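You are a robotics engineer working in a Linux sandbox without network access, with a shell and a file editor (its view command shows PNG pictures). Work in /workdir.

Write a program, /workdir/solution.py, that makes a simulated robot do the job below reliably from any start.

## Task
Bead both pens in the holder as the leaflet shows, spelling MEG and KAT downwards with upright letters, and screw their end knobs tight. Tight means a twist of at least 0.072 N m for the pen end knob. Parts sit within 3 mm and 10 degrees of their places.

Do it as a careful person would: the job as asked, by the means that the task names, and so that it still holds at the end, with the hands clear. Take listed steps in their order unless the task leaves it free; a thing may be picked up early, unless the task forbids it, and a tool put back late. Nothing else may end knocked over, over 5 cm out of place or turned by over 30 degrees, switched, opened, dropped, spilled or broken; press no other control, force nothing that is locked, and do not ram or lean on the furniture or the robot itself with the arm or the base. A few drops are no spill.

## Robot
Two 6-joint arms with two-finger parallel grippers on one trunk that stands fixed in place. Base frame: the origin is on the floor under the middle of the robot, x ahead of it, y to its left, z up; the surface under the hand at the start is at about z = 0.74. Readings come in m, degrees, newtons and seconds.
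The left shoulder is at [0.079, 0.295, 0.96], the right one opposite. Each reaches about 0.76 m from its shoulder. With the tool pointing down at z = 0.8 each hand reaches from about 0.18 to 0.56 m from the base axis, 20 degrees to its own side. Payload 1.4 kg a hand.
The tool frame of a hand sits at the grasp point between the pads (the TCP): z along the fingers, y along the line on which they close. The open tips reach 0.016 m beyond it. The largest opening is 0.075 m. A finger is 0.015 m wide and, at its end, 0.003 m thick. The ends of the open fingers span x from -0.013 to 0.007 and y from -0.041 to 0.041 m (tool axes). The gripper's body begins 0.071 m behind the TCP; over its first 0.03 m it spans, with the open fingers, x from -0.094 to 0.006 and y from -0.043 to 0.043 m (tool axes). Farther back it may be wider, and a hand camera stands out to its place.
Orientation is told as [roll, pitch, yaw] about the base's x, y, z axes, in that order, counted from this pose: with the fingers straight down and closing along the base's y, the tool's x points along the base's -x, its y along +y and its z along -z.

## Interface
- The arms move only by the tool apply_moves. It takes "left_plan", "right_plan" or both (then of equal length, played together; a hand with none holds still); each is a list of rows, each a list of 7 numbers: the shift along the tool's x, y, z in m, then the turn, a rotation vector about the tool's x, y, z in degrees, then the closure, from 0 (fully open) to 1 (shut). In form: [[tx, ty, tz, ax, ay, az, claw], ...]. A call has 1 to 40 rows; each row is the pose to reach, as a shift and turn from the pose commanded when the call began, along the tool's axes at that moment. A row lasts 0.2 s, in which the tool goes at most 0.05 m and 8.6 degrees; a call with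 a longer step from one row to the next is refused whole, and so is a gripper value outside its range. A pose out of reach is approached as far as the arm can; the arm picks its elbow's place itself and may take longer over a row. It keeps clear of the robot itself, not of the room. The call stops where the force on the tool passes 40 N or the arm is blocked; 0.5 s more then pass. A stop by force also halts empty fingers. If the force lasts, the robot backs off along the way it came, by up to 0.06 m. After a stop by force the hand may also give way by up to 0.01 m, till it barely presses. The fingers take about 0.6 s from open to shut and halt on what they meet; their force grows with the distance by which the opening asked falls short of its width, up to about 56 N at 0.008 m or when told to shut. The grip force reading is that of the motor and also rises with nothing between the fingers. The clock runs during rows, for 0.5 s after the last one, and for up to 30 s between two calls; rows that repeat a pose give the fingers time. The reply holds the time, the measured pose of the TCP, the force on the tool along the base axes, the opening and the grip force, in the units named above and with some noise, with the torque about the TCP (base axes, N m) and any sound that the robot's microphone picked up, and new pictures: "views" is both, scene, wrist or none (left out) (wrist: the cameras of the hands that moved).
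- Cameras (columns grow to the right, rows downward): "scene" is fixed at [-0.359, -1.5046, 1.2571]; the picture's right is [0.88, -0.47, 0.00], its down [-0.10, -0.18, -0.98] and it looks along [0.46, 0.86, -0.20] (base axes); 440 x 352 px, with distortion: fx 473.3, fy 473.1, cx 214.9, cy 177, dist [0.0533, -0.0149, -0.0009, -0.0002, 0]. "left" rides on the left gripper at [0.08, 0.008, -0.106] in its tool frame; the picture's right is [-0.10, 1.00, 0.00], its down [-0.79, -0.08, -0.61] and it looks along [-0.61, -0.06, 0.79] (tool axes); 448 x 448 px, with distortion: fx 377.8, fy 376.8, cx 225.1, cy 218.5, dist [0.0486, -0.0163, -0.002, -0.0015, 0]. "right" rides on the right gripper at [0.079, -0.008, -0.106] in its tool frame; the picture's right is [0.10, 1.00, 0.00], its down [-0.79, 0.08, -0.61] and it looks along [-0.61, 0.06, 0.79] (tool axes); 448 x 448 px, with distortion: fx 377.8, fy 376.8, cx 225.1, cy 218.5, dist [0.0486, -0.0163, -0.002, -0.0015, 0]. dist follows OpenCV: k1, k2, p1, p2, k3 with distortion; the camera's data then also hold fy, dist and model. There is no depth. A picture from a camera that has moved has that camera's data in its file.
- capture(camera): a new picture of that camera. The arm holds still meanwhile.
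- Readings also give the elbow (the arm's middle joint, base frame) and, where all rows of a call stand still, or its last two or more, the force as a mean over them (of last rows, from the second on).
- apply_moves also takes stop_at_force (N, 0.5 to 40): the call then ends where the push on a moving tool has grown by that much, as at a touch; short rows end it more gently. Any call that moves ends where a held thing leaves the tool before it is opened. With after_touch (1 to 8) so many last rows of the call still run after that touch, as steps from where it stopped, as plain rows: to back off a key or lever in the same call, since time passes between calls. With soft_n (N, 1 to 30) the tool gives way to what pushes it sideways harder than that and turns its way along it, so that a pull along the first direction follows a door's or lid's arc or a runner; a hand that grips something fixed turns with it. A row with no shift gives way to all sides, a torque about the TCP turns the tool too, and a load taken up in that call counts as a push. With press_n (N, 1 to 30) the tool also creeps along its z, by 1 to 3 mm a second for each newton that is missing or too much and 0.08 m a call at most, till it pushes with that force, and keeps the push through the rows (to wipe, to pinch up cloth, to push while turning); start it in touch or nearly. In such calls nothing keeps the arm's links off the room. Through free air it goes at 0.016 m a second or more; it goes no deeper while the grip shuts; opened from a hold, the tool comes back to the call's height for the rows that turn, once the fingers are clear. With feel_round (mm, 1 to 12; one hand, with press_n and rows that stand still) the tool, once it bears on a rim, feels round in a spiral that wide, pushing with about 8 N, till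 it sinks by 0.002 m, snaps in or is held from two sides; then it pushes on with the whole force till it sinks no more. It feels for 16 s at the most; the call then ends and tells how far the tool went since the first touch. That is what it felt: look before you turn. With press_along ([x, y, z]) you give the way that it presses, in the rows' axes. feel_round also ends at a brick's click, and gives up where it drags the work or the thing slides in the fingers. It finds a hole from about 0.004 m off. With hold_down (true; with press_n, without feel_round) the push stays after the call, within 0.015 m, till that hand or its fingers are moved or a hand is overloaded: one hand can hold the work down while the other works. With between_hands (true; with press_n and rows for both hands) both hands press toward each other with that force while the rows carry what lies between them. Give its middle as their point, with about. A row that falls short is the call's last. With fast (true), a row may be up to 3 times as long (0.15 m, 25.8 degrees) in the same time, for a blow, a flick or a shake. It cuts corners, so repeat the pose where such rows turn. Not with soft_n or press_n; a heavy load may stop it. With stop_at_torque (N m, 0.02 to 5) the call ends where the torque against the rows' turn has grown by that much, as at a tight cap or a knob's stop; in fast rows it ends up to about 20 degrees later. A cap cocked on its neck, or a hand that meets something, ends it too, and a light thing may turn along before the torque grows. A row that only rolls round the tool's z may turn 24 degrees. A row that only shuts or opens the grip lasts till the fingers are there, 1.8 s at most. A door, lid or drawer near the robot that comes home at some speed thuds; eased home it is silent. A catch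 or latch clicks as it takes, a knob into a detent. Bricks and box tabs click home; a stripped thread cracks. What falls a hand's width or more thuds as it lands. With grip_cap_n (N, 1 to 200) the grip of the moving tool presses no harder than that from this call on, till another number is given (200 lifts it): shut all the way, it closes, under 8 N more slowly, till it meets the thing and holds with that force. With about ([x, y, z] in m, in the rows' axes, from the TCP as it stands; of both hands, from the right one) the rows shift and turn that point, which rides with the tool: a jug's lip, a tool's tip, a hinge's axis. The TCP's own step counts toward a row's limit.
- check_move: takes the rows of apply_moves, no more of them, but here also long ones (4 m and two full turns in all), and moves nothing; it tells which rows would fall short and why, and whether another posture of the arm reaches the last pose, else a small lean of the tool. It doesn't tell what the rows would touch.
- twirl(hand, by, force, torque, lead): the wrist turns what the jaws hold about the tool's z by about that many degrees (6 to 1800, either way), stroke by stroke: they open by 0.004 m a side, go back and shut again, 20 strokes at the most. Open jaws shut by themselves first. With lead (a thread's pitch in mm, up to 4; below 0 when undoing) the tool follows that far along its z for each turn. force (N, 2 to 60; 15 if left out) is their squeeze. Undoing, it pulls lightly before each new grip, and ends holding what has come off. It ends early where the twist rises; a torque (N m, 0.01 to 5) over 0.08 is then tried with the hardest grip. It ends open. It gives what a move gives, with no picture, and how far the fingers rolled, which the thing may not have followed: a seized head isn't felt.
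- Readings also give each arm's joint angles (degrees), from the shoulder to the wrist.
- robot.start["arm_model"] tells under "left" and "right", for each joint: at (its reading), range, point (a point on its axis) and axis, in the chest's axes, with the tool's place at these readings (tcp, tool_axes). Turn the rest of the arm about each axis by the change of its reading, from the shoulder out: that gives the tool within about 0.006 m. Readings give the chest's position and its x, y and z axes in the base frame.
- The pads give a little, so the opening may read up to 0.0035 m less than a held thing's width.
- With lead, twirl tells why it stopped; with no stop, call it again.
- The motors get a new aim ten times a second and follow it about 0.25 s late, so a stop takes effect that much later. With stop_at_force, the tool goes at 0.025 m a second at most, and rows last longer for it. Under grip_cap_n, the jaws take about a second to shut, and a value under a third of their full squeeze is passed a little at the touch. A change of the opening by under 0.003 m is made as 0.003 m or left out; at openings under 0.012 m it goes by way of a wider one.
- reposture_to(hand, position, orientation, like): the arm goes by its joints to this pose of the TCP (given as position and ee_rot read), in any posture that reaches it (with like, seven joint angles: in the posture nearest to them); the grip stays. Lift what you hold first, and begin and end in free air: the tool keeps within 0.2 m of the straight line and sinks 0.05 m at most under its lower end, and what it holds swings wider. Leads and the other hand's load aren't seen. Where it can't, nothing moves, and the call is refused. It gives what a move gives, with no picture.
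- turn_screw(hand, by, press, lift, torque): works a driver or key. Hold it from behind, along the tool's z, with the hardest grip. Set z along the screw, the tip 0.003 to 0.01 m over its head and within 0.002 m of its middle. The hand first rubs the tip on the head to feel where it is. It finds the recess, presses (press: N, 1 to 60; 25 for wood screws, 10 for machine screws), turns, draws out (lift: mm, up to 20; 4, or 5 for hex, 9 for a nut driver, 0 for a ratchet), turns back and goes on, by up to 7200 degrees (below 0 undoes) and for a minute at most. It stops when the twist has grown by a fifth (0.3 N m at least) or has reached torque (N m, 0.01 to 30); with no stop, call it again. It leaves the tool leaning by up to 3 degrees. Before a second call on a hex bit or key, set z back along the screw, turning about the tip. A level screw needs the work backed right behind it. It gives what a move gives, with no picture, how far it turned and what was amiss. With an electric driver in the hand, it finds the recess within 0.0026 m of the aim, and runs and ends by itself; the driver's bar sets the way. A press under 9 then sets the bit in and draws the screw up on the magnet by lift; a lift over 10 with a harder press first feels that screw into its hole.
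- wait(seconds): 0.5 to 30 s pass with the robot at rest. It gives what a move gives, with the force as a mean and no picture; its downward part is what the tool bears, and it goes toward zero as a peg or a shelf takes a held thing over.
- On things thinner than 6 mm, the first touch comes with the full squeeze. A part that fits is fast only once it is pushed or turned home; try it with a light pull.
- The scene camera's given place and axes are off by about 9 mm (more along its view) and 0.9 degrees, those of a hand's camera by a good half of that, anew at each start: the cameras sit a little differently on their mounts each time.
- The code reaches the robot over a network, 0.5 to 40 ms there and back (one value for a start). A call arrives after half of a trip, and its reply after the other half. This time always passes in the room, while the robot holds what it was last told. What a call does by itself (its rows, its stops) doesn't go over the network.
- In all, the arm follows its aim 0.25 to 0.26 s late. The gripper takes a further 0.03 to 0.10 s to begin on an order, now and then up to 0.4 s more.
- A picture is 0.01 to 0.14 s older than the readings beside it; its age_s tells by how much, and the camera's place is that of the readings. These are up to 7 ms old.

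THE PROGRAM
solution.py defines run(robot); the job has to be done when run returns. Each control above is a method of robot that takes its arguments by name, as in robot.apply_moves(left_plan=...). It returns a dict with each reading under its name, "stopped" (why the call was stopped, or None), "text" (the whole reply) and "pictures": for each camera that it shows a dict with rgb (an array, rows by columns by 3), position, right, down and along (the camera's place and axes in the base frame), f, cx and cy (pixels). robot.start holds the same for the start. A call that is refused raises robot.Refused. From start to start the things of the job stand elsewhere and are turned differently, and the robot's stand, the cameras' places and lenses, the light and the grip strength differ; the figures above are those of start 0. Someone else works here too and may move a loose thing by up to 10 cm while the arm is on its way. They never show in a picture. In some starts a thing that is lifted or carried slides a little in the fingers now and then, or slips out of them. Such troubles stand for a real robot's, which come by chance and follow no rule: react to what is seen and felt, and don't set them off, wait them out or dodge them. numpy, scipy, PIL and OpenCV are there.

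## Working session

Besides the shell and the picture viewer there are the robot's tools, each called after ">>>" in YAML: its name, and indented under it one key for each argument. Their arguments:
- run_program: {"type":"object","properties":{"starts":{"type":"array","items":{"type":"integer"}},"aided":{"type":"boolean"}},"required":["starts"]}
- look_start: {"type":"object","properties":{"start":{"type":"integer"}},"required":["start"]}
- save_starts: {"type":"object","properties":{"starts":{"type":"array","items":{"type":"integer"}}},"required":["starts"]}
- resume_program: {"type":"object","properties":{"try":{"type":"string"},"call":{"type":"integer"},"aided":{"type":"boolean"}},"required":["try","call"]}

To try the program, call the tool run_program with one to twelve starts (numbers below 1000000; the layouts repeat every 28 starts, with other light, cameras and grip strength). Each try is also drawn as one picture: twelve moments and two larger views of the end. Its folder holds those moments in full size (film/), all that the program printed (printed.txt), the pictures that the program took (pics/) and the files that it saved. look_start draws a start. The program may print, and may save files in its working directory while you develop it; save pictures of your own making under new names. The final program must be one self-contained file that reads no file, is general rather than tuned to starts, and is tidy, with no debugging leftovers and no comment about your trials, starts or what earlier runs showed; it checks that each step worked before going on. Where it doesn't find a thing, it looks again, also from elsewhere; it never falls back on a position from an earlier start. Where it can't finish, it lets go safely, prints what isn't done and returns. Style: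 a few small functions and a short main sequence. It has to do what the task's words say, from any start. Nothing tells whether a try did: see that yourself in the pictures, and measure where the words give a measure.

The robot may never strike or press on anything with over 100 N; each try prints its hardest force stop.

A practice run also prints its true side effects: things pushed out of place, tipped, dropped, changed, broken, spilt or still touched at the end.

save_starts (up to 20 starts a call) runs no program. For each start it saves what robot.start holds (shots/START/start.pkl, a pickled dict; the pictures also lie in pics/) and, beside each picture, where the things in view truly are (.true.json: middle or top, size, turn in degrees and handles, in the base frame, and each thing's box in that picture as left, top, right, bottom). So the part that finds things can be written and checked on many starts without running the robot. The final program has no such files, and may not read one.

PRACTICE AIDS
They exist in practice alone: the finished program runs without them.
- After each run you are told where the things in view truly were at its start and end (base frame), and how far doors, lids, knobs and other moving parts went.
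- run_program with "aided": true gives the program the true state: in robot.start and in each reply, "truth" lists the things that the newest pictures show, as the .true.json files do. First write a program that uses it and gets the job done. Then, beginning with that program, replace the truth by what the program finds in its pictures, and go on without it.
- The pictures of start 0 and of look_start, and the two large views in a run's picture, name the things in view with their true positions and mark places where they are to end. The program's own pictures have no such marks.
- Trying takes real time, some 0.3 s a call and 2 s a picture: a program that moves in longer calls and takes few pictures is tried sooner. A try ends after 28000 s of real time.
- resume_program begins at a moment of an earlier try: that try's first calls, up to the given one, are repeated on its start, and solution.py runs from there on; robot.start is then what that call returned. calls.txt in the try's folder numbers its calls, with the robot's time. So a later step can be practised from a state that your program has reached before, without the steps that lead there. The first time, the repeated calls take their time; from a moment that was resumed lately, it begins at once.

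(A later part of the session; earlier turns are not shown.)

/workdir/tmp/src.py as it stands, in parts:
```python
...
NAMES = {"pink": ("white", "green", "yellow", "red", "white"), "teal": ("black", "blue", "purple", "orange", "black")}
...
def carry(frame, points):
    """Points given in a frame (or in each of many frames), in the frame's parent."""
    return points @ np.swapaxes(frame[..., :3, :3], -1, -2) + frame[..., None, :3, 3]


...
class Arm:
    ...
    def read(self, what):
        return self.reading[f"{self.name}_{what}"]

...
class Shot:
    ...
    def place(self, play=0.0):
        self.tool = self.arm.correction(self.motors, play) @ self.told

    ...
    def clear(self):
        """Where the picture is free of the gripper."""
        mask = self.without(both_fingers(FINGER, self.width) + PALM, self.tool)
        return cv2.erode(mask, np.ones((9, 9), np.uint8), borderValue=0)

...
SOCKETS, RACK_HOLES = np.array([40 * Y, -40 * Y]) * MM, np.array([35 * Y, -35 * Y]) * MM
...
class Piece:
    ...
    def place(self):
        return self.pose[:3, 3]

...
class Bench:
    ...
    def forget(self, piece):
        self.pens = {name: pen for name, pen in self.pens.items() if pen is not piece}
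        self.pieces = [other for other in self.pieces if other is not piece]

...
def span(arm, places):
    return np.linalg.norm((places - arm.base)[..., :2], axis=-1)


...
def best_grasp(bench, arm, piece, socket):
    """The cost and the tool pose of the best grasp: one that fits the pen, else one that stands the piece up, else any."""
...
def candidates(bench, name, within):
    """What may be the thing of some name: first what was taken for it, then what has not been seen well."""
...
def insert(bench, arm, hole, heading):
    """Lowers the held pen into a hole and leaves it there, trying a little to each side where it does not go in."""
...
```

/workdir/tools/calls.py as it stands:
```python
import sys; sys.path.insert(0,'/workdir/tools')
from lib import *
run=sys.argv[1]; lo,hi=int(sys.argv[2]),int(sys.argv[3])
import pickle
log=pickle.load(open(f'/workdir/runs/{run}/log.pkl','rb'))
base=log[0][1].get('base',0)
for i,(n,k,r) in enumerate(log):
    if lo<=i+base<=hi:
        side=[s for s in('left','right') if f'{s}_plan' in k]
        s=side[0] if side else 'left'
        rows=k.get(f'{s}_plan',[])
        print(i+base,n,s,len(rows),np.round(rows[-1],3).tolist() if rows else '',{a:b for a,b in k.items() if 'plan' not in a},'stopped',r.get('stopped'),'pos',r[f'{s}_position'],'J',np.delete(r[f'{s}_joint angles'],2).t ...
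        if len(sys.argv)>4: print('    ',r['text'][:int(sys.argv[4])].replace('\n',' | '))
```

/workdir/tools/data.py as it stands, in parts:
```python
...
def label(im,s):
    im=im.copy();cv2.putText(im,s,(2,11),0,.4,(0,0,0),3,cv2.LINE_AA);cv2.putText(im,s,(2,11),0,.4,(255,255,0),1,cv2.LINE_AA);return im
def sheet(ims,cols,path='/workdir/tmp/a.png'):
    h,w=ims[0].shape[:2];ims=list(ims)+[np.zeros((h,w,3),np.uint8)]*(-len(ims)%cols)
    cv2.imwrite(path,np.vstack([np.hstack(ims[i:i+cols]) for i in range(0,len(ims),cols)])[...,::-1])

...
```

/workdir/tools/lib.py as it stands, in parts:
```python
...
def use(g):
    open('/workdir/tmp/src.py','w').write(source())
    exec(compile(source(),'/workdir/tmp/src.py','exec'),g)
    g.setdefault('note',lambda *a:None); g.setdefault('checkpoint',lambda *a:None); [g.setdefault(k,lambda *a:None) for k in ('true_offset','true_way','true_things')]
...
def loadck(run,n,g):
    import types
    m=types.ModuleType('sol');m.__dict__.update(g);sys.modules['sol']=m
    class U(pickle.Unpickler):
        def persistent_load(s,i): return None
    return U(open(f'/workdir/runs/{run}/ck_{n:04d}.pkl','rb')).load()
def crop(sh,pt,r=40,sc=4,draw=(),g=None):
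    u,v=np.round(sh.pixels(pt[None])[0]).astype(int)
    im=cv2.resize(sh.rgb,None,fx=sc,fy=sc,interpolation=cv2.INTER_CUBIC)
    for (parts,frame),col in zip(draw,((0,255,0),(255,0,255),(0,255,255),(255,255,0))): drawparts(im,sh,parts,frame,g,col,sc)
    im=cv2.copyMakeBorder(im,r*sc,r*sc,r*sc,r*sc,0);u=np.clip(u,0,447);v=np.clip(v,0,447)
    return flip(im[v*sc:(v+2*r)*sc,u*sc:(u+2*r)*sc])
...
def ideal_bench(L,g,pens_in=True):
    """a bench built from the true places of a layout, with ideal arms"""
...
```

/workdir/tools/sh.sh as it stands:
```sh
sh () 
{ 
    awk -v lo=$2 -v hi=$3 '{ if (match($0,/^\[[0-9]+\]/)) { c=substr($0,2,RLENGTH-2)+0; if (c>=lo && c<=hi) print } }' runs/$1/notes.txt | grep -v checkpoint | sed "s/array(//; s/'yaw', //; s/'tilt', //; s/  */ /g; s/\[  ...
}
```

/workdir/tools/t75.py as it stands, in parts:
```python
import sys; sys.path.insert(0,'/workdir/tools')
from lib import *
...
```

```bash
cd /workdir && source tools/sh.sh; sh 027_start79 803 812 | grep "grasp"; python3 tools/calls.py 027_start79 813 824 | cut -d' ' -f1,4- | sed 's/stopped None//' | cut -c1-200
```

```text
[806] grasp left orange inf h/t/r/twist/lean [-1. -40. 0. 0. -40.]
[806] grasp right orange 3.5 h/t/r/twist/lean [9. 45. 0. 10. 45.]
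[812] grasp right orange 11.8 h/t/r/twist/lean [-2. 45. -30. 30. 45.]
813 15 [-0.005, -0.004, 0.036, 32.434, 2.55, 53.425, 0.627] {}  pos [0.6981, -0.2257, 0.7553] J [5.9, 74.5, 44.2, 22.2, 95.3, 33.3] F [-11.6, -1.2, 0.9] w 0.0284
814 1 [0.0, 0.0, 0.0, 0.0, 0.0, 0.0, 0.627] {'views': 'wrist'}  pos [0.6987, -0.2254, 0.755] J [5.9, 74.7, 43.8, 22.3, 95.3, 33.3] F [-5.9, -1.5, 1.6] w 0.0284
815 3 [0.008, -0.005, 0.012, 0.668, 0.241, 0.393, 0.627] {}  pos [0.7006, -0.2269, 0.7431] J [5.8, 77.6, 40.4, 23.4, 95.7, 33.7] F [7.5, 1.4, 3.1] w 0.0284
816 1 [0.002, -0.001, 0.001, -0.043, 0.028, -0.012, 0.627] {}  pos [0.6999, -0.2263, 0.742] J [5.9, 77.4, 41.0, 22.9, 95.8, 33.7] F [-6.4, -0.3, 6.6] w 0.0284
817 1 [0.001, -0.0, 0.0, -0.012, 0.012, 0.036, 0.627] {}  pos [0.6995, -0.226, 0.7419] J [5.9, 77.2, 41.4, 22.7, 95.8, 33.7] F [-5.7, -0.5, 6.8] w 0.0284
818 1 [0.0, -0.0, 0.001, -0.011, 0.011, 0.035, 0.627] {}  pos [0.6994, -0.2266, 0.7418] J [5.9, 77.1, 41.7, 22.5, 95.8, 33.7] F [-2.5, -1.1, 7.5] w 0.0284
819 1 [0.001, -0.0, 0.001, -0.046, 0.03, -0.01, 0.627] {}  pos [0.6991, -0.2271, 0.7414] J [5.8, 77.1, 41.9, 22.4, 95.7, 33.7] F [-8.0, -0.8, 8.5] w 0.0284
820 1 [0.0, 0.0, 0.0, 0.017, 0.027, -0.011, 0.627] {}  pos [0.6992, -0.2266, 0.7412] J [5.9, 77.2, 41.6, 22.6, 95.8, 33.7] F [-8.3, -1.1, 10.0] w 0.0284
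821 1 [0.0, 0.0, 0.0, 0.0, 0.0, 0.0, 1.0] {}  pos [0.7043, -0.2269, 0.7429] J [5.8, 77.3, 41.8, 20.9, 95.9, 33.7] F [-6.0, -0.7, 5.5] w 0.0129
822 3 [-0.012, 0.006, -0.015, -0.027, -0.042, 0.004, 1.0] {}  pos [0.6982, -0.2278, 0.7518] J [5.8, 76.3, 40.8, 24.8, 95.7, 33.7] F [2.4, 0.1, -1.8] w 0.0129
823 1 [0.0, 0.0, 0.0, 0.0, 0.0, 0.0, 1.0] {'views': 'wrist'}  pos [0.6983, -0.2276, 0.7517] J [5.8, 76.3, 40.7, 24.9, 95.7, 33.7] F [1.6, 0.5, -1.9] w 0.0129
824 11 [0.118, 0.123, -0.261, 0.314, 0.15, -33.432, 1.0] {}  pos [0.506, -0.0528, 0.923] J [34.3, 34.3, 77.3, 36.8, 112.4, 24.4] F [-1.6, -1.7, -2.3] w 0.0129
```

```bash
cd /workdir && cat tools/t75.py; cat > tools/t81.py <<'E'
import sys; sys.path.insert(0,'/workdir/tools')
from data import *
use(globals())
N=[]
note=lambda *a:N.append(a)
for L in range(28):
    b=ideal_bench(L,globals());out=[]
    order=[n for k in range(5) for n in (NAMES['pink'][k],NAMES['teal'][k])]+['knob','knob']
    for k,n in enumerate(order):
        c=candidates(b,n,np.inf);c=[p for p in c if p.name==n]
        if not c: out.append(f'{n}:none');continue
        p=c[0];sock=carry(b.holder,SOCKETS)[k%2];res=[]
        for a in b.arms:
            N.clear();cost,tool=best_grasp(b,a,p,sock);res.append((cost,a,N[-1][-1],span(a,p.place)))
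        cost,a,h,sp=min(res,key=lambda r:(r[0],r[3]))
        if cost>8 or h[2]!=0 or h[3]>20: out.append(f'{n}({p.place[0]:.2f},{p.place[1]:.2f},{p.place[2]*1000-740:.0f}) s{sp:.3f} c{cost:.0f} t{h[1]:.0f} r{h[2]:.0f} tw{h[3]:.0f}')
        b.forget(p)
    print(L,' | '.join(out),flush=True)
E
time python3 tools/t81.py
```

```text
import sys; sys.path.insert(0,'/workdir/tools')
from lib import *
use(globals())
N=[]
def note(*a): N.append(a)
class Stop(Exception): pass
def travel(*a,**k): raise Stop
for L in map(int,sys.argv[1:]):
    b=ideal_bench(L,globals(),True)
    for p in b.pieces:
        if p.name in('pink','teal'): continue
        N.clear();r=[best_grasp(b,a,p,carry(b.holder,SOCKETS)[0])[0] for a in b.arms];n=N[np.argmin(r)]
        if min(r)>11:
            a=min(b.arms,key=lambda a:span(a,p.place));N.clear()
            try: draw_out(b,a,p)
            except (Stop,Trouble): pass
            print(L,p.name,p.place.round(3),round(span(a,p.place),3),n[1][0],n[3],n[5],'|',*N[0][2:])
0 white(0.71,0.10,7) s0.676 c12 t50 r-15 tw0 | green(0.70,-0.20,7) s0.644 c7 t40 r-15 tw13 | blue(0.70,-0.09,7) s0.672 c10 t45 r-30 tw24
1 knob(0.47,-0.26,7) s0.408 c12 t40 r0 tw0
2 red(0.63,0.02,7) s0.630 c5 t45 r0 tw30
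3 orange(0.75,-0.16,7) s0.701 c15 t50 r45 tw34 | black(0.57,0.04,7) s0.575 c10 t25 r45 tw0
4 green(0.58,-0.26,7) s0.525 c12 t20 r0 tw0 | purple(0.56,0.03,7) s0.573 c12 t30 r30 tw16 | red(0.69,-0.01,7) s0.700 c16 t50 r-45 tw35
5 
6 
7 
8 
9 black(0.45,0.35,7) s0.389 c7 t0 r30 tw0
10 orange(0.78,-0.18,7) s0.728 c28 t60 r60 tw41 | white(0.71,-0.12,7) s0.680 c12 t45 r-30 tw0
11 white(0.76,-0.04,7) s0.743 c25 t65 r60 tw0 | black(0.68,0.03,7) s0.674 c12 t45 r30 tw0
12 purple(0.62,0.08,7) s0.601 c9 t25 r-30 tw14
13 
14 red(0.64,0.05,7) s0.633 c7 t45 r0 tw40
15 
16 green(0.62,-0.02,7) s0.644 c5 t40 r0 tw30
17 
18 green(0.57,-0.21,7) s0.523 c7 t0 r-60 tw0 | knob(0.56,0.03,8) s0.605 c10 t25 r-45 tw18
19 black(0.56,-0.08,7) s0.541 c7 t15 r-15 tw0 | yellow(0.52,-0.30,7) s0.462 c13 t0 r-60 tw10
20 
21 purple(0.57,0.01,7) s0.597 c10 t35 r-30 tw17
22 
23 black(0.67,0.04,7) s0.668 c8 t45 r-15 tw0 | red(0.58,-0.03,7) s0.583 c14 t35 r-45 tw26
24 orange(0.74,-0.16,7) s0.698 c13 t50 r-30 tw25
25 white(0.62,0.06,7) s0.609 c12 t30 r-45 tw0 | green(0.71,-0.11,7) s0.681 c11 t45 r-30 tw22
26 purple(0.57,0.17,7) s0.523 c9 t15 r30 tw22 | orange(0.50,-0.19,7) s0.458 c15 t0 r-45 tw15
27 
real	4m32.767s
user	4m58.486s
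sys	0m7.478s
```

```bash
cd /workdir && cat > tools/t82.py <<'E'
import glob,re,sys
for f in sorted(sum((glob.glob(f'/workdir/runs/{p}*/notes.txt') for p in sys.argv[1:]),[])):
    lines=open(f).read().splitlines();g=None
    for i,l in enumerate(lines):
        if '  grasp' in l: g=l
        m=re.match(r'\[(\d+)\] pick (\w+) (\[.*?\])',l)
        if m and m[2] not in('pink','teal'):
            h=[float(x) for x in re.findall(r'-?\d+\.?\d*',g[g.rindex('['):])];cost=g.split()[4]
            nxt=lines[i+1];n=int(re.match(r'\[(\d+)\]',nxt)[1])-int(m[1])
            hold=re.findall(r'\[([^\]]*)\]',nxt)
            pos=[float(x) for x in hold[1].split()] if ' hold ' in nxt else None
            if h[2]!=0 or h[3]>20 or pos is None or abs(pos[0]-2.2)>2.2 or abs(pos[2]-9.9)>2.2:
                print(f.split('/')[-2],m[1],m[2],'c',cost,'t/r/tw',h[1:4],'corr',re.sub(' +',' ',m[3]),'calls',n,pos or nxt[6:60])
E
python3 tools/t82.py 025 026 027; grep -c "\] pick" runs/02[567]*/notes.txt | cut -d: -f2 | paste -sd+ | bc
```

```text
026_start47 170 yellow c 11.1 t/r/tw [40.0, -15.0, 15.0] corr [-3.1 0.8 3. ] calls 4 [2.4, 0.4, 10.8]
026_start47 303 black c 6.8 t/r/tw [15.0, -15.0, 0.0] corr [ 0.7 -2.3 0.5] calls 6 [1.3, 0.4, 9.7]
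026_start59 208 orange c 15.2 t/r/tw [50.0, 45.0, 33.0] corr [-2.5 1.2 -0.8] calls 12 [4.5, 0.4, 11.4]
026_start66 182 orange c 33.2 t/r/tw [65.0, 60.0, 38.0] corr [-2.4 0.8 -1. ] calls 12 TROUBLE the orange piece is not in the fingers
027_start79 737 red c 12.0 t/r/tw [0.0, 60.0, 0.0] corr [-1.5 1.9 1.2] calls 5 [2.3, 0.3, 9.5]
027_start79 755 red c 7.5 t/r/tw [40.0, 0.0, 20.0] corr [-1.1 0.5 -0.7] calls 4 [5.1, 0.5, 11.9]
027_start79 814 orange c 11.8 t/r/tw [45.0, -30.0, 30.0] corr [0.9 0.8 1.5] calls 9 [7.6, 0.5, 13.5]
027_start81 125 white c 11.1 t/r/tw [45.0, -30.0, 0.0] corr [ 0.8 -5.2 4.1] calls 0 TROUBLE the white piece is no longer where it was
027_start81 139 white c 10.8 t/r/tw [40.0, -30.0, 0.0] corr [0. 0. 0.] calls 0 TROUBLE the white piece is no longer where it was
027_start81 153 white c 11.0 t/r/tw [35.0, -30.0, 0.0] corr [0.5 0.3 0.4] calls 0 TROUBLE the white piece is no longer where it was
027_start81 167 white c 11.4 t/r/tw [45.0, 15.0, 0.0] corr [0.7 0. 0.7] calls 5 [3.2, -0.0, 11.2]
027_start82 374 purple c 5.9 t/r/tw [35.0, 0.0, 30.0] corr [-2.6 -0.4 0.7] calls 4 [2.7, -0.3, 8.7]
027_start82 443 orange c 13.8 t/r/tw [40.0, 15.0, 24.0] corr [-2.3 0.6 2.1] calls 9 [0.8, 0.2, 10.6]
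027_start84 124 white c 11.7 t/r/tw [50.0, -30.0, 0.0] corr [2.6 0.8 0.5] calls 9 [5.0, -0.0, 12.7]
027_start84 235 green c 7.8 t/r/tw [40.0, -15.0, 13.0] corr [-0.2 -0.8 -0. ] calls 10 [3.3, 0.0, 10.0]
027_start84 298 blue c 11.4 t/r/tw [50.0, 30.0, 24.0] corr [-3.9 1.7 0.6] calls 12 TROUBLE the blue piece is not in the fingers
027_start88 206 black c 2.7 t/r/tw [35.0, 0.0, 0.0] corr [0. 0. 0.] calls 0 TROUBLE the black piece is no longer where it was
027_start88 220 black c 2.7 t/r/tw [35.0, 0.0, 0.0] corr [0. 0. 0.] calls 0 TROUBLE the black piece is no longer where it was
027_start88 234 black c 3.0 t/r/tw [35.0, 0.0, 0.0] corr [0. 0. 0.] calls 0 TROUBLE the black piece is no longer where it was
027_start88 248 black c 3.2 t/r/tw [35.0, 0.0, 0.0] corr [0. 0. 0.] calls 0 TROUBLE the black piece is no longer where it was
027_start94 401 red c 2.6 t/r/tw [35.0, 0.0, 20.0] corr [ 2. 1.9 -0.7] calls 5 [-0.1, -0.2, 9.7]
027_start94 479 orange c 11.5 t/r/tw [45.0, -30.0, 22.0] corr [-0. -0.6 0.3] calls 11 [5.3, 0.6, 12.2]
027_start94 541 white c 11.0 t/r/tw [50.0, 15.0, 0.0] corr [ 1.5 -1.3 0.1] calls 4 [3.7, 0.0, 11.3]bash: bc: command not found
```

```bash
cd /workdir && source tools/sh.sh; sh 027_start81 160 250 | grep -v "views\|fingers\|rod \[\|\] piece\|\] block" | cut -c1-170
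```

```text
[165] examine white -> white [0.6319 0.0578 0.7471] [-4. -0.4 1.4] up 1.0 0.61 true ([-11., 6., -0.]), 88.0, -1, 0, 0)
[165] grasp right white 11.4 h/t/r/twist/lean [59. 45. 15. 0. 44.]
[165] travel right [0.629 0.053 0.772] gap 2
[167] pick white [0.7 0. 0.7] 0.6 0.61
[172] hold white [3.2 -0. 11.2] moved [0.4 -0. 0.2 0. 1.6 0. ] 0.38 0.0147 true ([-13., 7., -1.]), 89.0, -2, 0, 2)
[172] set down white [0.3381 -0.1123 0.747 ] 0.4 h/t/r/slant [0. 45. 15. 2.]
[185] grasp left white 0.5 h/t/r/twist/lean [-71. 35. 0. 0. 35.]
[185] grasp right white 6.1 h/t/r/twist/lean [39. 15. 0. 0. 15.]
[191] examine white -> white [0.5003 -0.0752 0.755 ] [1.5 -1.7 -0.4] up 1.0 0.58 true ([-15., 6., 1.]), 37.0, -8, 0, 0)
[191] grasp left white 0.7 h/t/r/twist/lean [-78. 35. 0. 0. 35.]
[193] pick white [1.9 0.4 -0.4] 0.6 0.58
[197] hold white [3. -0.1 9.4] moved [0.3 -0.1 -0.7 0. 1.6 -0. ] 0.5 0.0142 true ([-17., 5., -0.]), 34.0, -9, 1, 2)
[200] hold white [4.9 -0.1 11.2] moved [1.9 0. 1.7 -0. 4.7 0. ] 0.53 0.0153 true ([-12., 3., -1.]), 87.0, 69, 48, 4)
[201] way [-1.6 0.9 -9.7] misfit 0 true ([-1., 0., -3.]), 87.0, 48, 1)
[206] hold white [4.8 -0.1 11.5] moved [-0.1 -0. 0.3 -0. 3. 0. ] 0.45 0.0153 true ([-12., 4., -0.]), 84.0, 70, 51, 3)
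[207] way [0.3 -1.4 -5.1] misfit 0 true ([0., -2., 2.]), 84.0, 51, 1)
[217] hold white [4.6 -0. 11.7] moved [-0.2 0.1 0.2 0. 2. -0. ] 0.45 0.0153 true ([-12., 4., 1.]), 82.0, 70, 53, 2)
[218] way [-0.4 -0.7 -5.8] misfit 0 true ([0., -1., 1.]), 82.0, 53, 1)
[220] hold white [4.4 -0. 11.7] moved [-0.2 -0. 0. -0. 0.8 -0. ] 0.4 0.0153 true ([-12., 4., 1.]), 81.0, 70, 54, 1)
[221] way [1.4 0.3 -4.5] misfit 0 true ([1., 0., 3.]), 81.0, 54, 1)
[224] hold white [4.4 0. 11.8] moved [-0. 0. 0.1 -0. 0.9 0. ] 0.45 0.0153 true ([-13., 4., 1.]), 80.0, 70, 55, 1)
[225] way [0.5 0.2 -4.9] misfit 0 true ([0., 0., 3.]), 80.0, 55, 1)
[226] lower [4.6 -0.2 6.7] [5.9, -0.9, 1.1] False
[227] hold white [4.3 0. 11.7] moved [-0.1 0. -0.1 -0. 0.3 -0. ] 0.44 0.0153 true ([-13., 4., 1.]), 79.0, 69, 57, 1)
[228] way [-6.4 -0.9 8.4] misfit 0 true ([-7., -1., 15.]), 79.0, 57, 2)
[228] MISSED
[232] hold white [4.4 0. 11.8] moved [0.1 -0. 0.1 -0. 0.5 -0. ] 0.45 0.0153 true ([-13., 3., 1.]), 80.0, 70, 56, 1)
[233] way [-3.2 0.6 -13.8] misfit 0 true ([-3., 1., -6.]), 80.0, 56, 2)
[243] hold white [4.4 0.1 11.8] moved [-0. 0. -0. -0. -0.1 -0. ] 0.47 0.0153 true ([-14., 3., 1.]), 79.0, 70, 56, 0)
[244] way [0.2 1. -6.4] misfit 0 true ([1., 1., 2.]), 79.0, 56, 2)
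[246] hold white [4.4 0.1 11.8] moved [0. 0. 0. -0. -0.4 -0. ] 0.45 0.0153 true ([-14., 2., 1.]), 79.0, 70, 56, 0)
[247] way [-0.1 0.8 -4.1] misfit 0 true ([1., 1., 4.]), 79.0, 56, 2)
[248] lower [9.1 -2.5 13.6] [-2.5, 0.7, 8.5] False
[249] hold white [4.3 -0. 11.7] moved [-0.1 -0.1 -0.1 0. 0.3 0. ] 0.44 0.0153 true ([-14., 2., 2.]), 78.0, 69, 58, 2)
[250] way [-6.6 2.6 6.8] misfit 0 true ([-6., 2., 12.]), 78.0, 58, 2)
[250] MISSED
```

```bash
cd /workdir && cat > tools/t83.py <<'E'
import glob,re,sys
tot=0
for f in sorted(sum((glob.glob(f'/workdir/runs/{p}*/notes.txt') for p in sys.argv[1:]),[])):
    lines=[l for l in open(f).read().splitlines() if re.search(r'\] (hold|pick|set down|STEP) ',l)];n=0
    for a,b,c in zip(lines,lines[1:],lines[2:]):
        if '] pick' in a and '] hold' in b and '] hold' in c:
            n+=1
            g=lambda l:re.match(r'\[(\d+)\] hold (\w+) \[(.*?)\] moved \[(.*?)\] (\S+) (\S+) true (.*)',l)
            B,C=g(b),g(c)
            if not B or not C: continue
            mv=[float(x) for x in C[4].split()];t=re.findall(r"'tilt', (\d+)",C[7]);tilt=int(t[0]) if t else -1
            if abs(mv[0])+abs(mv[2])>1.5 or abs(mv[4])>5 or 6<tilt<174 or abs(float(B[6])-float(C[6]))>.0005:
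                print(f.split('/')[-2],C[1],C[2],'from',B[3].split(),'moved',mv[0],mv[2],mv[4],'w',B[6],C[6],'clar',B[5],C[5],'tilt',tilt)
    tot+=n
print(tot)
E
python3 tools/t83.py 024 025 026 027
```

```text
024_start28 416 blue from ['2.8', '-0.2', '9.9'] moved 0.5 0.3 5.3 w 0.0132 0.0132 clar 1.61 1.84 tilt 1
024_start33 243 pink from ['0.5', '0.1', '9.7'] moved -2.5 -1.9 0.9 w 0.0101 0.0101 clar 1.07 1.21 tilt 1
024_start36 813 knob from ['0.6', '0.6', '8.8'] moved 1.4 0.9 1.7 w 0.0126 0.0126 clar 0.68 1.06 tilt 2
024_start36 845 knob from ['1.2', '-1.4', '9.1'] moved 0.2 0.1 3.2 w 0.0141 0.0141 clar 0.82 0.93 tilt 90
024_start40 161 pink from ['0.4', '-0.3', '9.2'] moved -2.4 -1.9 0.9 w 0.0101 0.0101 clar 1.23 1.49 tilt 1
026_start57 171 red from ['2.4', '0.7', '9.7'] moved 3.7 1.1 -0.6 w 0.0138 0.0131 clar 0.51 0.74 tilt 3
026_start59 78 teal from ['2.3', '0.1', '10.6'] moved -2.2 -1.5 -0.1 w 0.01 0.01 clar 0.37 0.38 tilt 0
026_start66 79 teal from ['-0.2', '-0.1', '9.'] moved -2.0 -0.9 -0.8 w 0.01 0.01 clar 0.35 0.39 tilt 0
027_start79 826 orange from ['7.6', '0.5', '13.5'] moved 0.9 0.5 8.4 w 0.0129 0.0129 clar 0.75 0.79 tilt 2
027_start81 200 white from ['3.', '-0.1', '9.4'] moved 1.9 1.7 4.7 w 0.0142 0.0153 clar 0.5 0.53 tilt 48
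027_start94 409 red from ['-0.1', '-0.2', '9.7'] moved 0.1 1.4 6.9 w 0.0129 0.0129 clar 0.7 0.57 tilt 1
133
```

```bash
cd /workdir && cat > tools/t84.py <<'E'
import sys; sys.path.insert(0,'/workdir/tools')
from data import *
use(globals())
ims=[]
for a in sys.argv[1:]:
    run,c=a.split(':');shots,held,pen=loadck(run,int(c),globals())
    for s in shots: ims.append(label(crop(s,held.place,44,3,[],globals()),a[-6:]))
sheet(ims,6)
E
python3 tools/t84.py 027_start81:201 027_start81:233 027_start81:$(grep "checkpoint sighted" runs/027_start81/notes.txt | tail -2 | head -1 | sed 's/[^0-9]//g') $(for r in 027_start82 027_start94 027_start79 027_start67 027_start84; do grep -A8 "hold white\|hold black" runs/$r/notes.txt | grep "checkpoint sighted" | sed 's/[^0-9]//g' | awk -v r=$r 'NR==1||NR==6{print r":"$1}'; done) 
```

```text
(no output)
```

View /workdir/tmp/a.png

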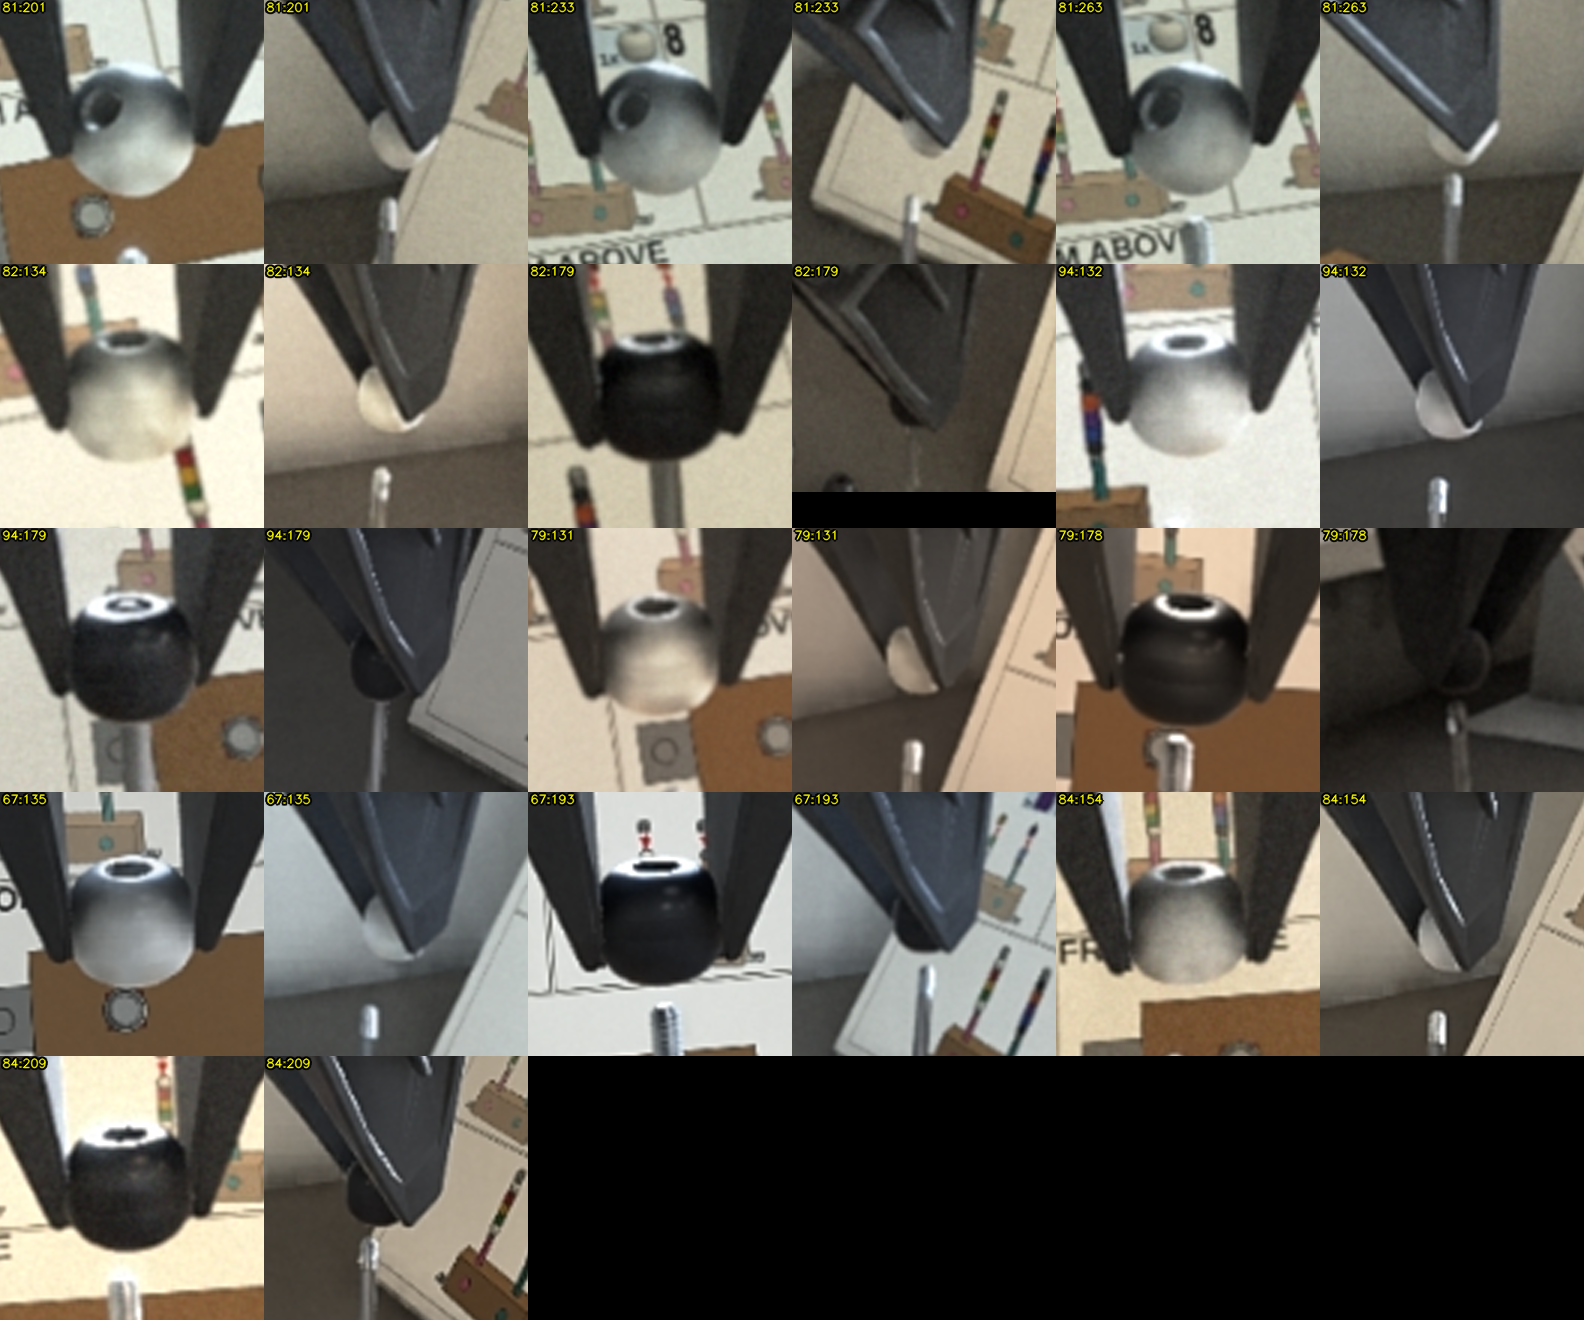

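```bash
cd /workdir && source tools/sh.sh; sh 027_start93 160 214 | grep -v "fingers\|rod \[" | tail -12; python3 tools/calls.py 027_start93 205 214 | cut -d' ' -f1,3- | sed 's/stopped None//' | cut -c1-200; echo; sh 027_start94 440 480 | grep -v "fingers\|rod \["; python3 tools/calls.py 027_start94 461 464 600 | cut -c1-700
```

```text
[201] views left [(-12, 45, np.float64(1.0), np.float64(0.0)), (48, 50, np.float64(1.0), np.float64(0.0))]
[205] sits white [0.3 -1. -0.4] 0.51 piece 0.59 bare -0.12 true ([-5., -4., 1.]), -171.0, 44, 1, 1)
[205] STEP the black bead onto the teal pen
[208] grasp left black 4.1 h/t/r/twist/lean [-79. 45. 0. 0. 45.]
[208] grasp right black inf h/t/r/twist/lean [21. -40. 0. 0. -40.]
[208] views left [(-83, 45, np.float64(1.0), np.float64(0.0)), (57, 10, np.float64(1.0), np.float64(0.0)), (97, 45, np.float64(1.7), np.float64(0.0))]
[208] travel left [0.449 0.376 0.79 ] gap 1
[214] examine black -> black [0.4523 0.351 0.7464] [-0.4 -0.5 1.9] up 1.0 0.69 true ([-6., -5., 1.]), -62.0, 13, 0, 0)
[214] grasp left black 3.6 h/t/r/twist/lean [-87. 45. 0. 0. 45.]
[214] travel left [0.452 0.356 0.771] gap -18
[214] GIVING UP Traceback (most recent call last):
[214] travel left [0.21 0.31 1.07] gap 2
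205 left 1 [0.0, 0.0, 0.0, 0.0, 0.0, 0.0, 0.4] {'views': 'wrist'}  pos [0.3013, 0.3543, 0.8836] J [4.0, -23.5, 153.1, 17.4, 124.6, 40.0] F [1.8, -0.4, 0.5] w 0.0449
206 right 1 [0.0, 0.0, 0.0, 0.0, 0.0, 0.0, 0.627] {'grip_cap_n': 200}  pos [0.2062, -0.3138, 1.0755] J [-5.4, -33.0, 105.2, 84.3, 88.0, -7.3] F [0.4, 1.1, 1.6] w 0.0279
207 right 1 [0.0, 0.0, -0.0, 0.0, -0.002, 0.0, 0.627] {}  pos [0.2061, -0.3139, 1.0755] J [-5.4, -33.0, 105.2, 84.3, 88.0, -7.3] F [0.4, 1.6, 1.1] w 0.0279
208 left 13 [-0.067, 0.034, -0.199, 29.33, 23.797, 37.725, 0.4] {}  pos [0.2123, 0.3048, 1.0697] J [-4.9, -31.1, 105.7, 83.7, 86.1, -3.9] F [0.1, -1.7, -1.2] w 0.0449
209 left 17 [-0.115, 0.075, 0.339, 47.028, -17.721, 66.776, 0.4] {}  pos [0.4441, 0.3664, 0.7952] J [-22.9, 48.0, 85.9, 64.5, 45.3, -111.0] F [-5.2, -3.9, 0.6] w 0.0449
210 left 1 [0.0, 0.0, 0.0, 0.0, 0.0, 0.0, 0.4] {'views': 'wrist'}  pos [0.4441, 0.3663, 0.7953] J [-22.8, 48.0, 85.9, 64.5, 45.2, -111.0] F [-2.3, -1.8, 0.2] w 0.0449
211 left 29 [-0.012, 0.003, 0.011, -65.319, 15.522, -124.614, 0.4] {}  pos [0.4503, 0.3499, 0.7976] J [-10.0, 39.1, 93.9, 43.1, 94.8, 47.5] F [-0.2, 0.1, 2.3] w 0.0449
212 left 1 [0.0, 0.0, 0.0, 0.0, 0.0, 0.0, 0.4] {'views': 'wrist'}  pos [0.4503, 0.3499, 0.7978] J [-10.0, 39.1, 93.9, 43.2, 94.8, 47.5] F [-0.7, 1.2, 2.1] w 0.0449
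213 left 16 [0.032, -0.022, -0.027, -20.312, -34.499, -36.381, 0.4] {}  pos [0.4491, 0.3083, 0.8209] J [9.9, 46.5, 80.8, 72.7, 129.7, 114.5] F [3.1, -0.5, -0.4] w 0.0449
214 left 1 [0.0, 0.0, 0.0, 0.0, 0.0, 0.0, 0.4] {'views': 'wrist'}  pos [0.4489, 0.3084, 0.8207] J [9.9, 46.5, 80.8, 72.7, 129.7, 114.5] F [1.4, 0.5, 1.5] w 0.0449

[443] sits red [1. 0. -1.1] 0.4 piece 0.64 bare 0.04 true ([1., 1., 1.]), 91.0, 1, 0, 1)
[443] STEP the orange bead onto the teal pen
[446] grasp left orange inf h/t/r/twist/lean [-24. -40. 0. 0. -40.]
[446] grasp right orange 28.5 h/t/r/twist/lean [-4. 60. -60. 41. 131.]
[446] views right [(9, 60, np.float64(1.7), np.float64(0.0)), (-21, 60, np.float64(2.3), np.float64(0.0)), (39, 60, np.float64(2.3), np.float64(0.0))]
[452] read [('orange', 3, np.float64(1.0), 25), ('orange', 3, np.float64(0.0), 11), ('orange', 3, np.float64(0.0), 11)]
[452] examine orange -> orange [0.7808 -0.1812 0.746 ] [2. 1.8 -1.4] up 1.0 0.85 true ([-3., 2., 1.]), 65.0, -25, 0, 0)
[452] grasp right orange 32.0 h/t/r/twist/lean [25. 65. 60. 38. -43.]
[452] draw orange 0.7 h/t/r [20. 63. 60.] [-56. -32. 0.]
[457] over [-3. 1.6 -0.4] [('or', 0.74, 64.0)]
[458] pressed [4.3 0.4 -0.3] [-8.2, -1.3, 5.6]
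[461] drawn [-42.7 -28.3 -7.4] [6.7, 1.9, 6.4] [('or', 0.74, 61.0)]
[462] travel right [0.21 -0.31 1.07] gap -10
[463] TROUBLE the right arm was held up on its way
[466] views left [(-26, 45, np.float64(1.0), np.float64(0.0)), (-76, 45, np.float64(1.0), np.float64(0.0))]
[470] sits orange [-0.2 -2.4 -0.4] 0.45 piece 0.06 bare 0.49 true ([171., -261., -125.]), 58.0, 3, 0, 1)
[471] grasp left orange inf h/t/r/twist/lean [-25. -40. 0. 0. -40.]
[471] grasp right orange 10.6 h/t/r/twist/lean [5. 45. -30. 22. 39.]
[471] views right [(7, 50, np.float64(1.0), np.float64(0.0)), (-33, 60, np.float64(1.7), np.float64(0.0)), (47, 55, np.float64(1.7), np.float64(0.0))]
[477] read [('orange', 5, np.float64(1.0), 74), ('orange', 5, np.float64(0.0), 31), ('orange', 5, np.float64(0.0), 30)]
[477] examine orange -> orange [0.7253 -0.2076 0.7465] [0.9 6.1 0.5] up 1.0 0.87 true ([-2., 3., 0.]), 58.0, -32, 0, 0)
[477] grasp right orange 11.5 h/t/r/twist/lean [-2. 45. -30. 22. 39.]
[479] pick orange [-0. -0.6 0.3] 0.87 0.87
461 apply_moves right 1 [0.0, 0.0, 0.0, 0.0, 0.0, 0.0, 1.0] {'views': 'wrist'} stopped None pos [0.7307, -0.2072, 0.7522] J [5.6, 73.1, 71.0, -27.1, 66.7, -74.8] F [3.0, 3.2, 6.6] w 0.0
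     t: 789.7 | left_position: [0.2134, 0.3075, 1.0766] | left_ee_rot: [0.0, -27.0, 2.5] | left_force: [0.7, 0.7, 0.5] | left_mean force: [0.05, -0.17, 0.0] | left_moment: [0.01, 0.01, -0.01] | left_grip_width: 0.0449 | left_grasp_force: 0.1 | left_joint angles: [-2.9, -34.7, 0.0, 106.5, 81.2, 89.8, -0.3] | left_elbow: [-0.07, 0.2931, 1.1768] | right_position: [0.7307, -0.2072, 0.7522] | right_ee_rot: [-62.8, -24.0, 109.6] | right_force: [3.0, 3.2, 6.6] | right_mean force: [5.38, 2.34, 7.14] | right_moment: [0.02, -0.17, -0.04] | right_grip_width: 0.0 | right_grasp_force: 44.8 | right_joint angles: [5.6, 73.1, 0.0, 71.0, -27.1, 66.
462 apply_moves right 3 [-0.008, -0.016, -0.008, 0.001, -0.0, 0.001, 1.0] {} stopped None pos [0.726, -0.2096, 0.7561] J [5.5, 71.0, 71.1, -21.8, 66.8, -74.7] F [4.0, 0.5, 3.5] w 0.0
     t: 790.8 | left_position: [0.2134, 0.3075, 1.0766] | left_ee_rot: [0.0, -27.0, 2.5] | left_force: [0.3, -1.1, 0.4] | left_moment: [0.04, -0.02, 0.0] | left_grip_width: 0.0449 | left_grasp_force: 0.0 | left_joint angles: [-2.9, -34.7, 0.0, 106.5, 81.2, 89.8, -0.3] | left_elbow: [-0.07, 0.2931, 1.1768] | right_position: [0.726, -0.2096, 0.7561] | right_ee_rot: [-59.2, -24.8, 107.9] | right_force: [4.0, 0.5, 3.5] | right_moment: [0.0, -0.18, 0.08] | right_grip_width: 0.0 | right_grasp_force: 45.2 | right_joint angles: [5.5, 71.0, 0.0, 71.1, -21.8, 66.8, -74.7] | right_elbow: [0.3279, -0.2741, 1.0461] | right joints allow a turn a
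463 apply_moves right 22 [-0.188, 0.044, -0.575, -3.452, 46.676, 80.677, 1.0] {} stopped None pos [0.2943, -0.3003, 1.0995] J [-1.0, -8.1, 83.3, 87.5, 86.7, -7.8] F [2.3, 0.3, 3.0] w 0.0
     t: 795.5 | left_position: [0.2134, 0.3075, 1.0766] | left_ee_rot: [0.0, -27.0, 2.5] | left_force: [0.1, -0.8, -0.8] | left_moment: [0.0, 0.02, 0.04] | left_grip_width: 0.0449 | left_grasp_force: 0.1 | left_joint angles: [-2.9, -34.7, 0.0, 106.5, 81.2, 89.8, -0.3] | left_elbow: [-0.07, 0.2931, 1.1768] | right_position: [0.2943, -0.3003, 1.0995] | right_ee_rot: [0.9, -17.6, 7.1] | right_force: [2.3, 0.3, 3.0] | right_moment: [0.01, 0.04, 0.01] | right_grip_width: 0.0 | right_grasp_force: 44.7 | right_joint angles: [-1.0, -8.1, 0.0, 83.3, 87.5, 86.7, -7.8] | right_elbow: [0.043, -0.3, 1.2208] | right hand out of reach, approached
464 apply_moves right 1 [0.0, 0.0, 0.0, 0.0, 0.0, 0.0, 0.627] {'grip_cap_n': 200} stopped None pos [0.2936, -0.3007, 1.0997] J [-1.1, -8.2, 83.4, 87.6, 86.7, -7.8] F [-0.9, 0.1, -1.8] w 0.0281
     t: 796.8 | left_position: [0.2134, 0.3075, 1.0766] | left_ee_rot: [0.0, -27.0, 2.5] | left_force: [0.2, 0.1, 0.3] | left_mean force: [-0.02, -0.18, 0.05] | left_moment: [0.02, 0.03, 0.02] | left_grip_width: 0.0449 | left_grasp_force: 0.1 | left_joint angles: [-2.9, -34.7, 0.0, 106.5, 81.2, 89.8, -0.3] | left_elbow: [-0.07, 0.2931, 1.1768] | right_position: [0.2936, -0.3007, 1.0997] | right_ee_rot: [0.9, -17.6, 7.1] | right_force: [-0.9, 0.1, -1.8] | right_mean force: [-0.19, 0.31, -0.46] | right_moment: [0.0, -0.02, 0.02] | right_grip_width: 0.0281 | right_grasp_force: 0.1 | right_joint angles: [-1.1, -8.2, 0.0, 83.4, 87.6, 86
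```

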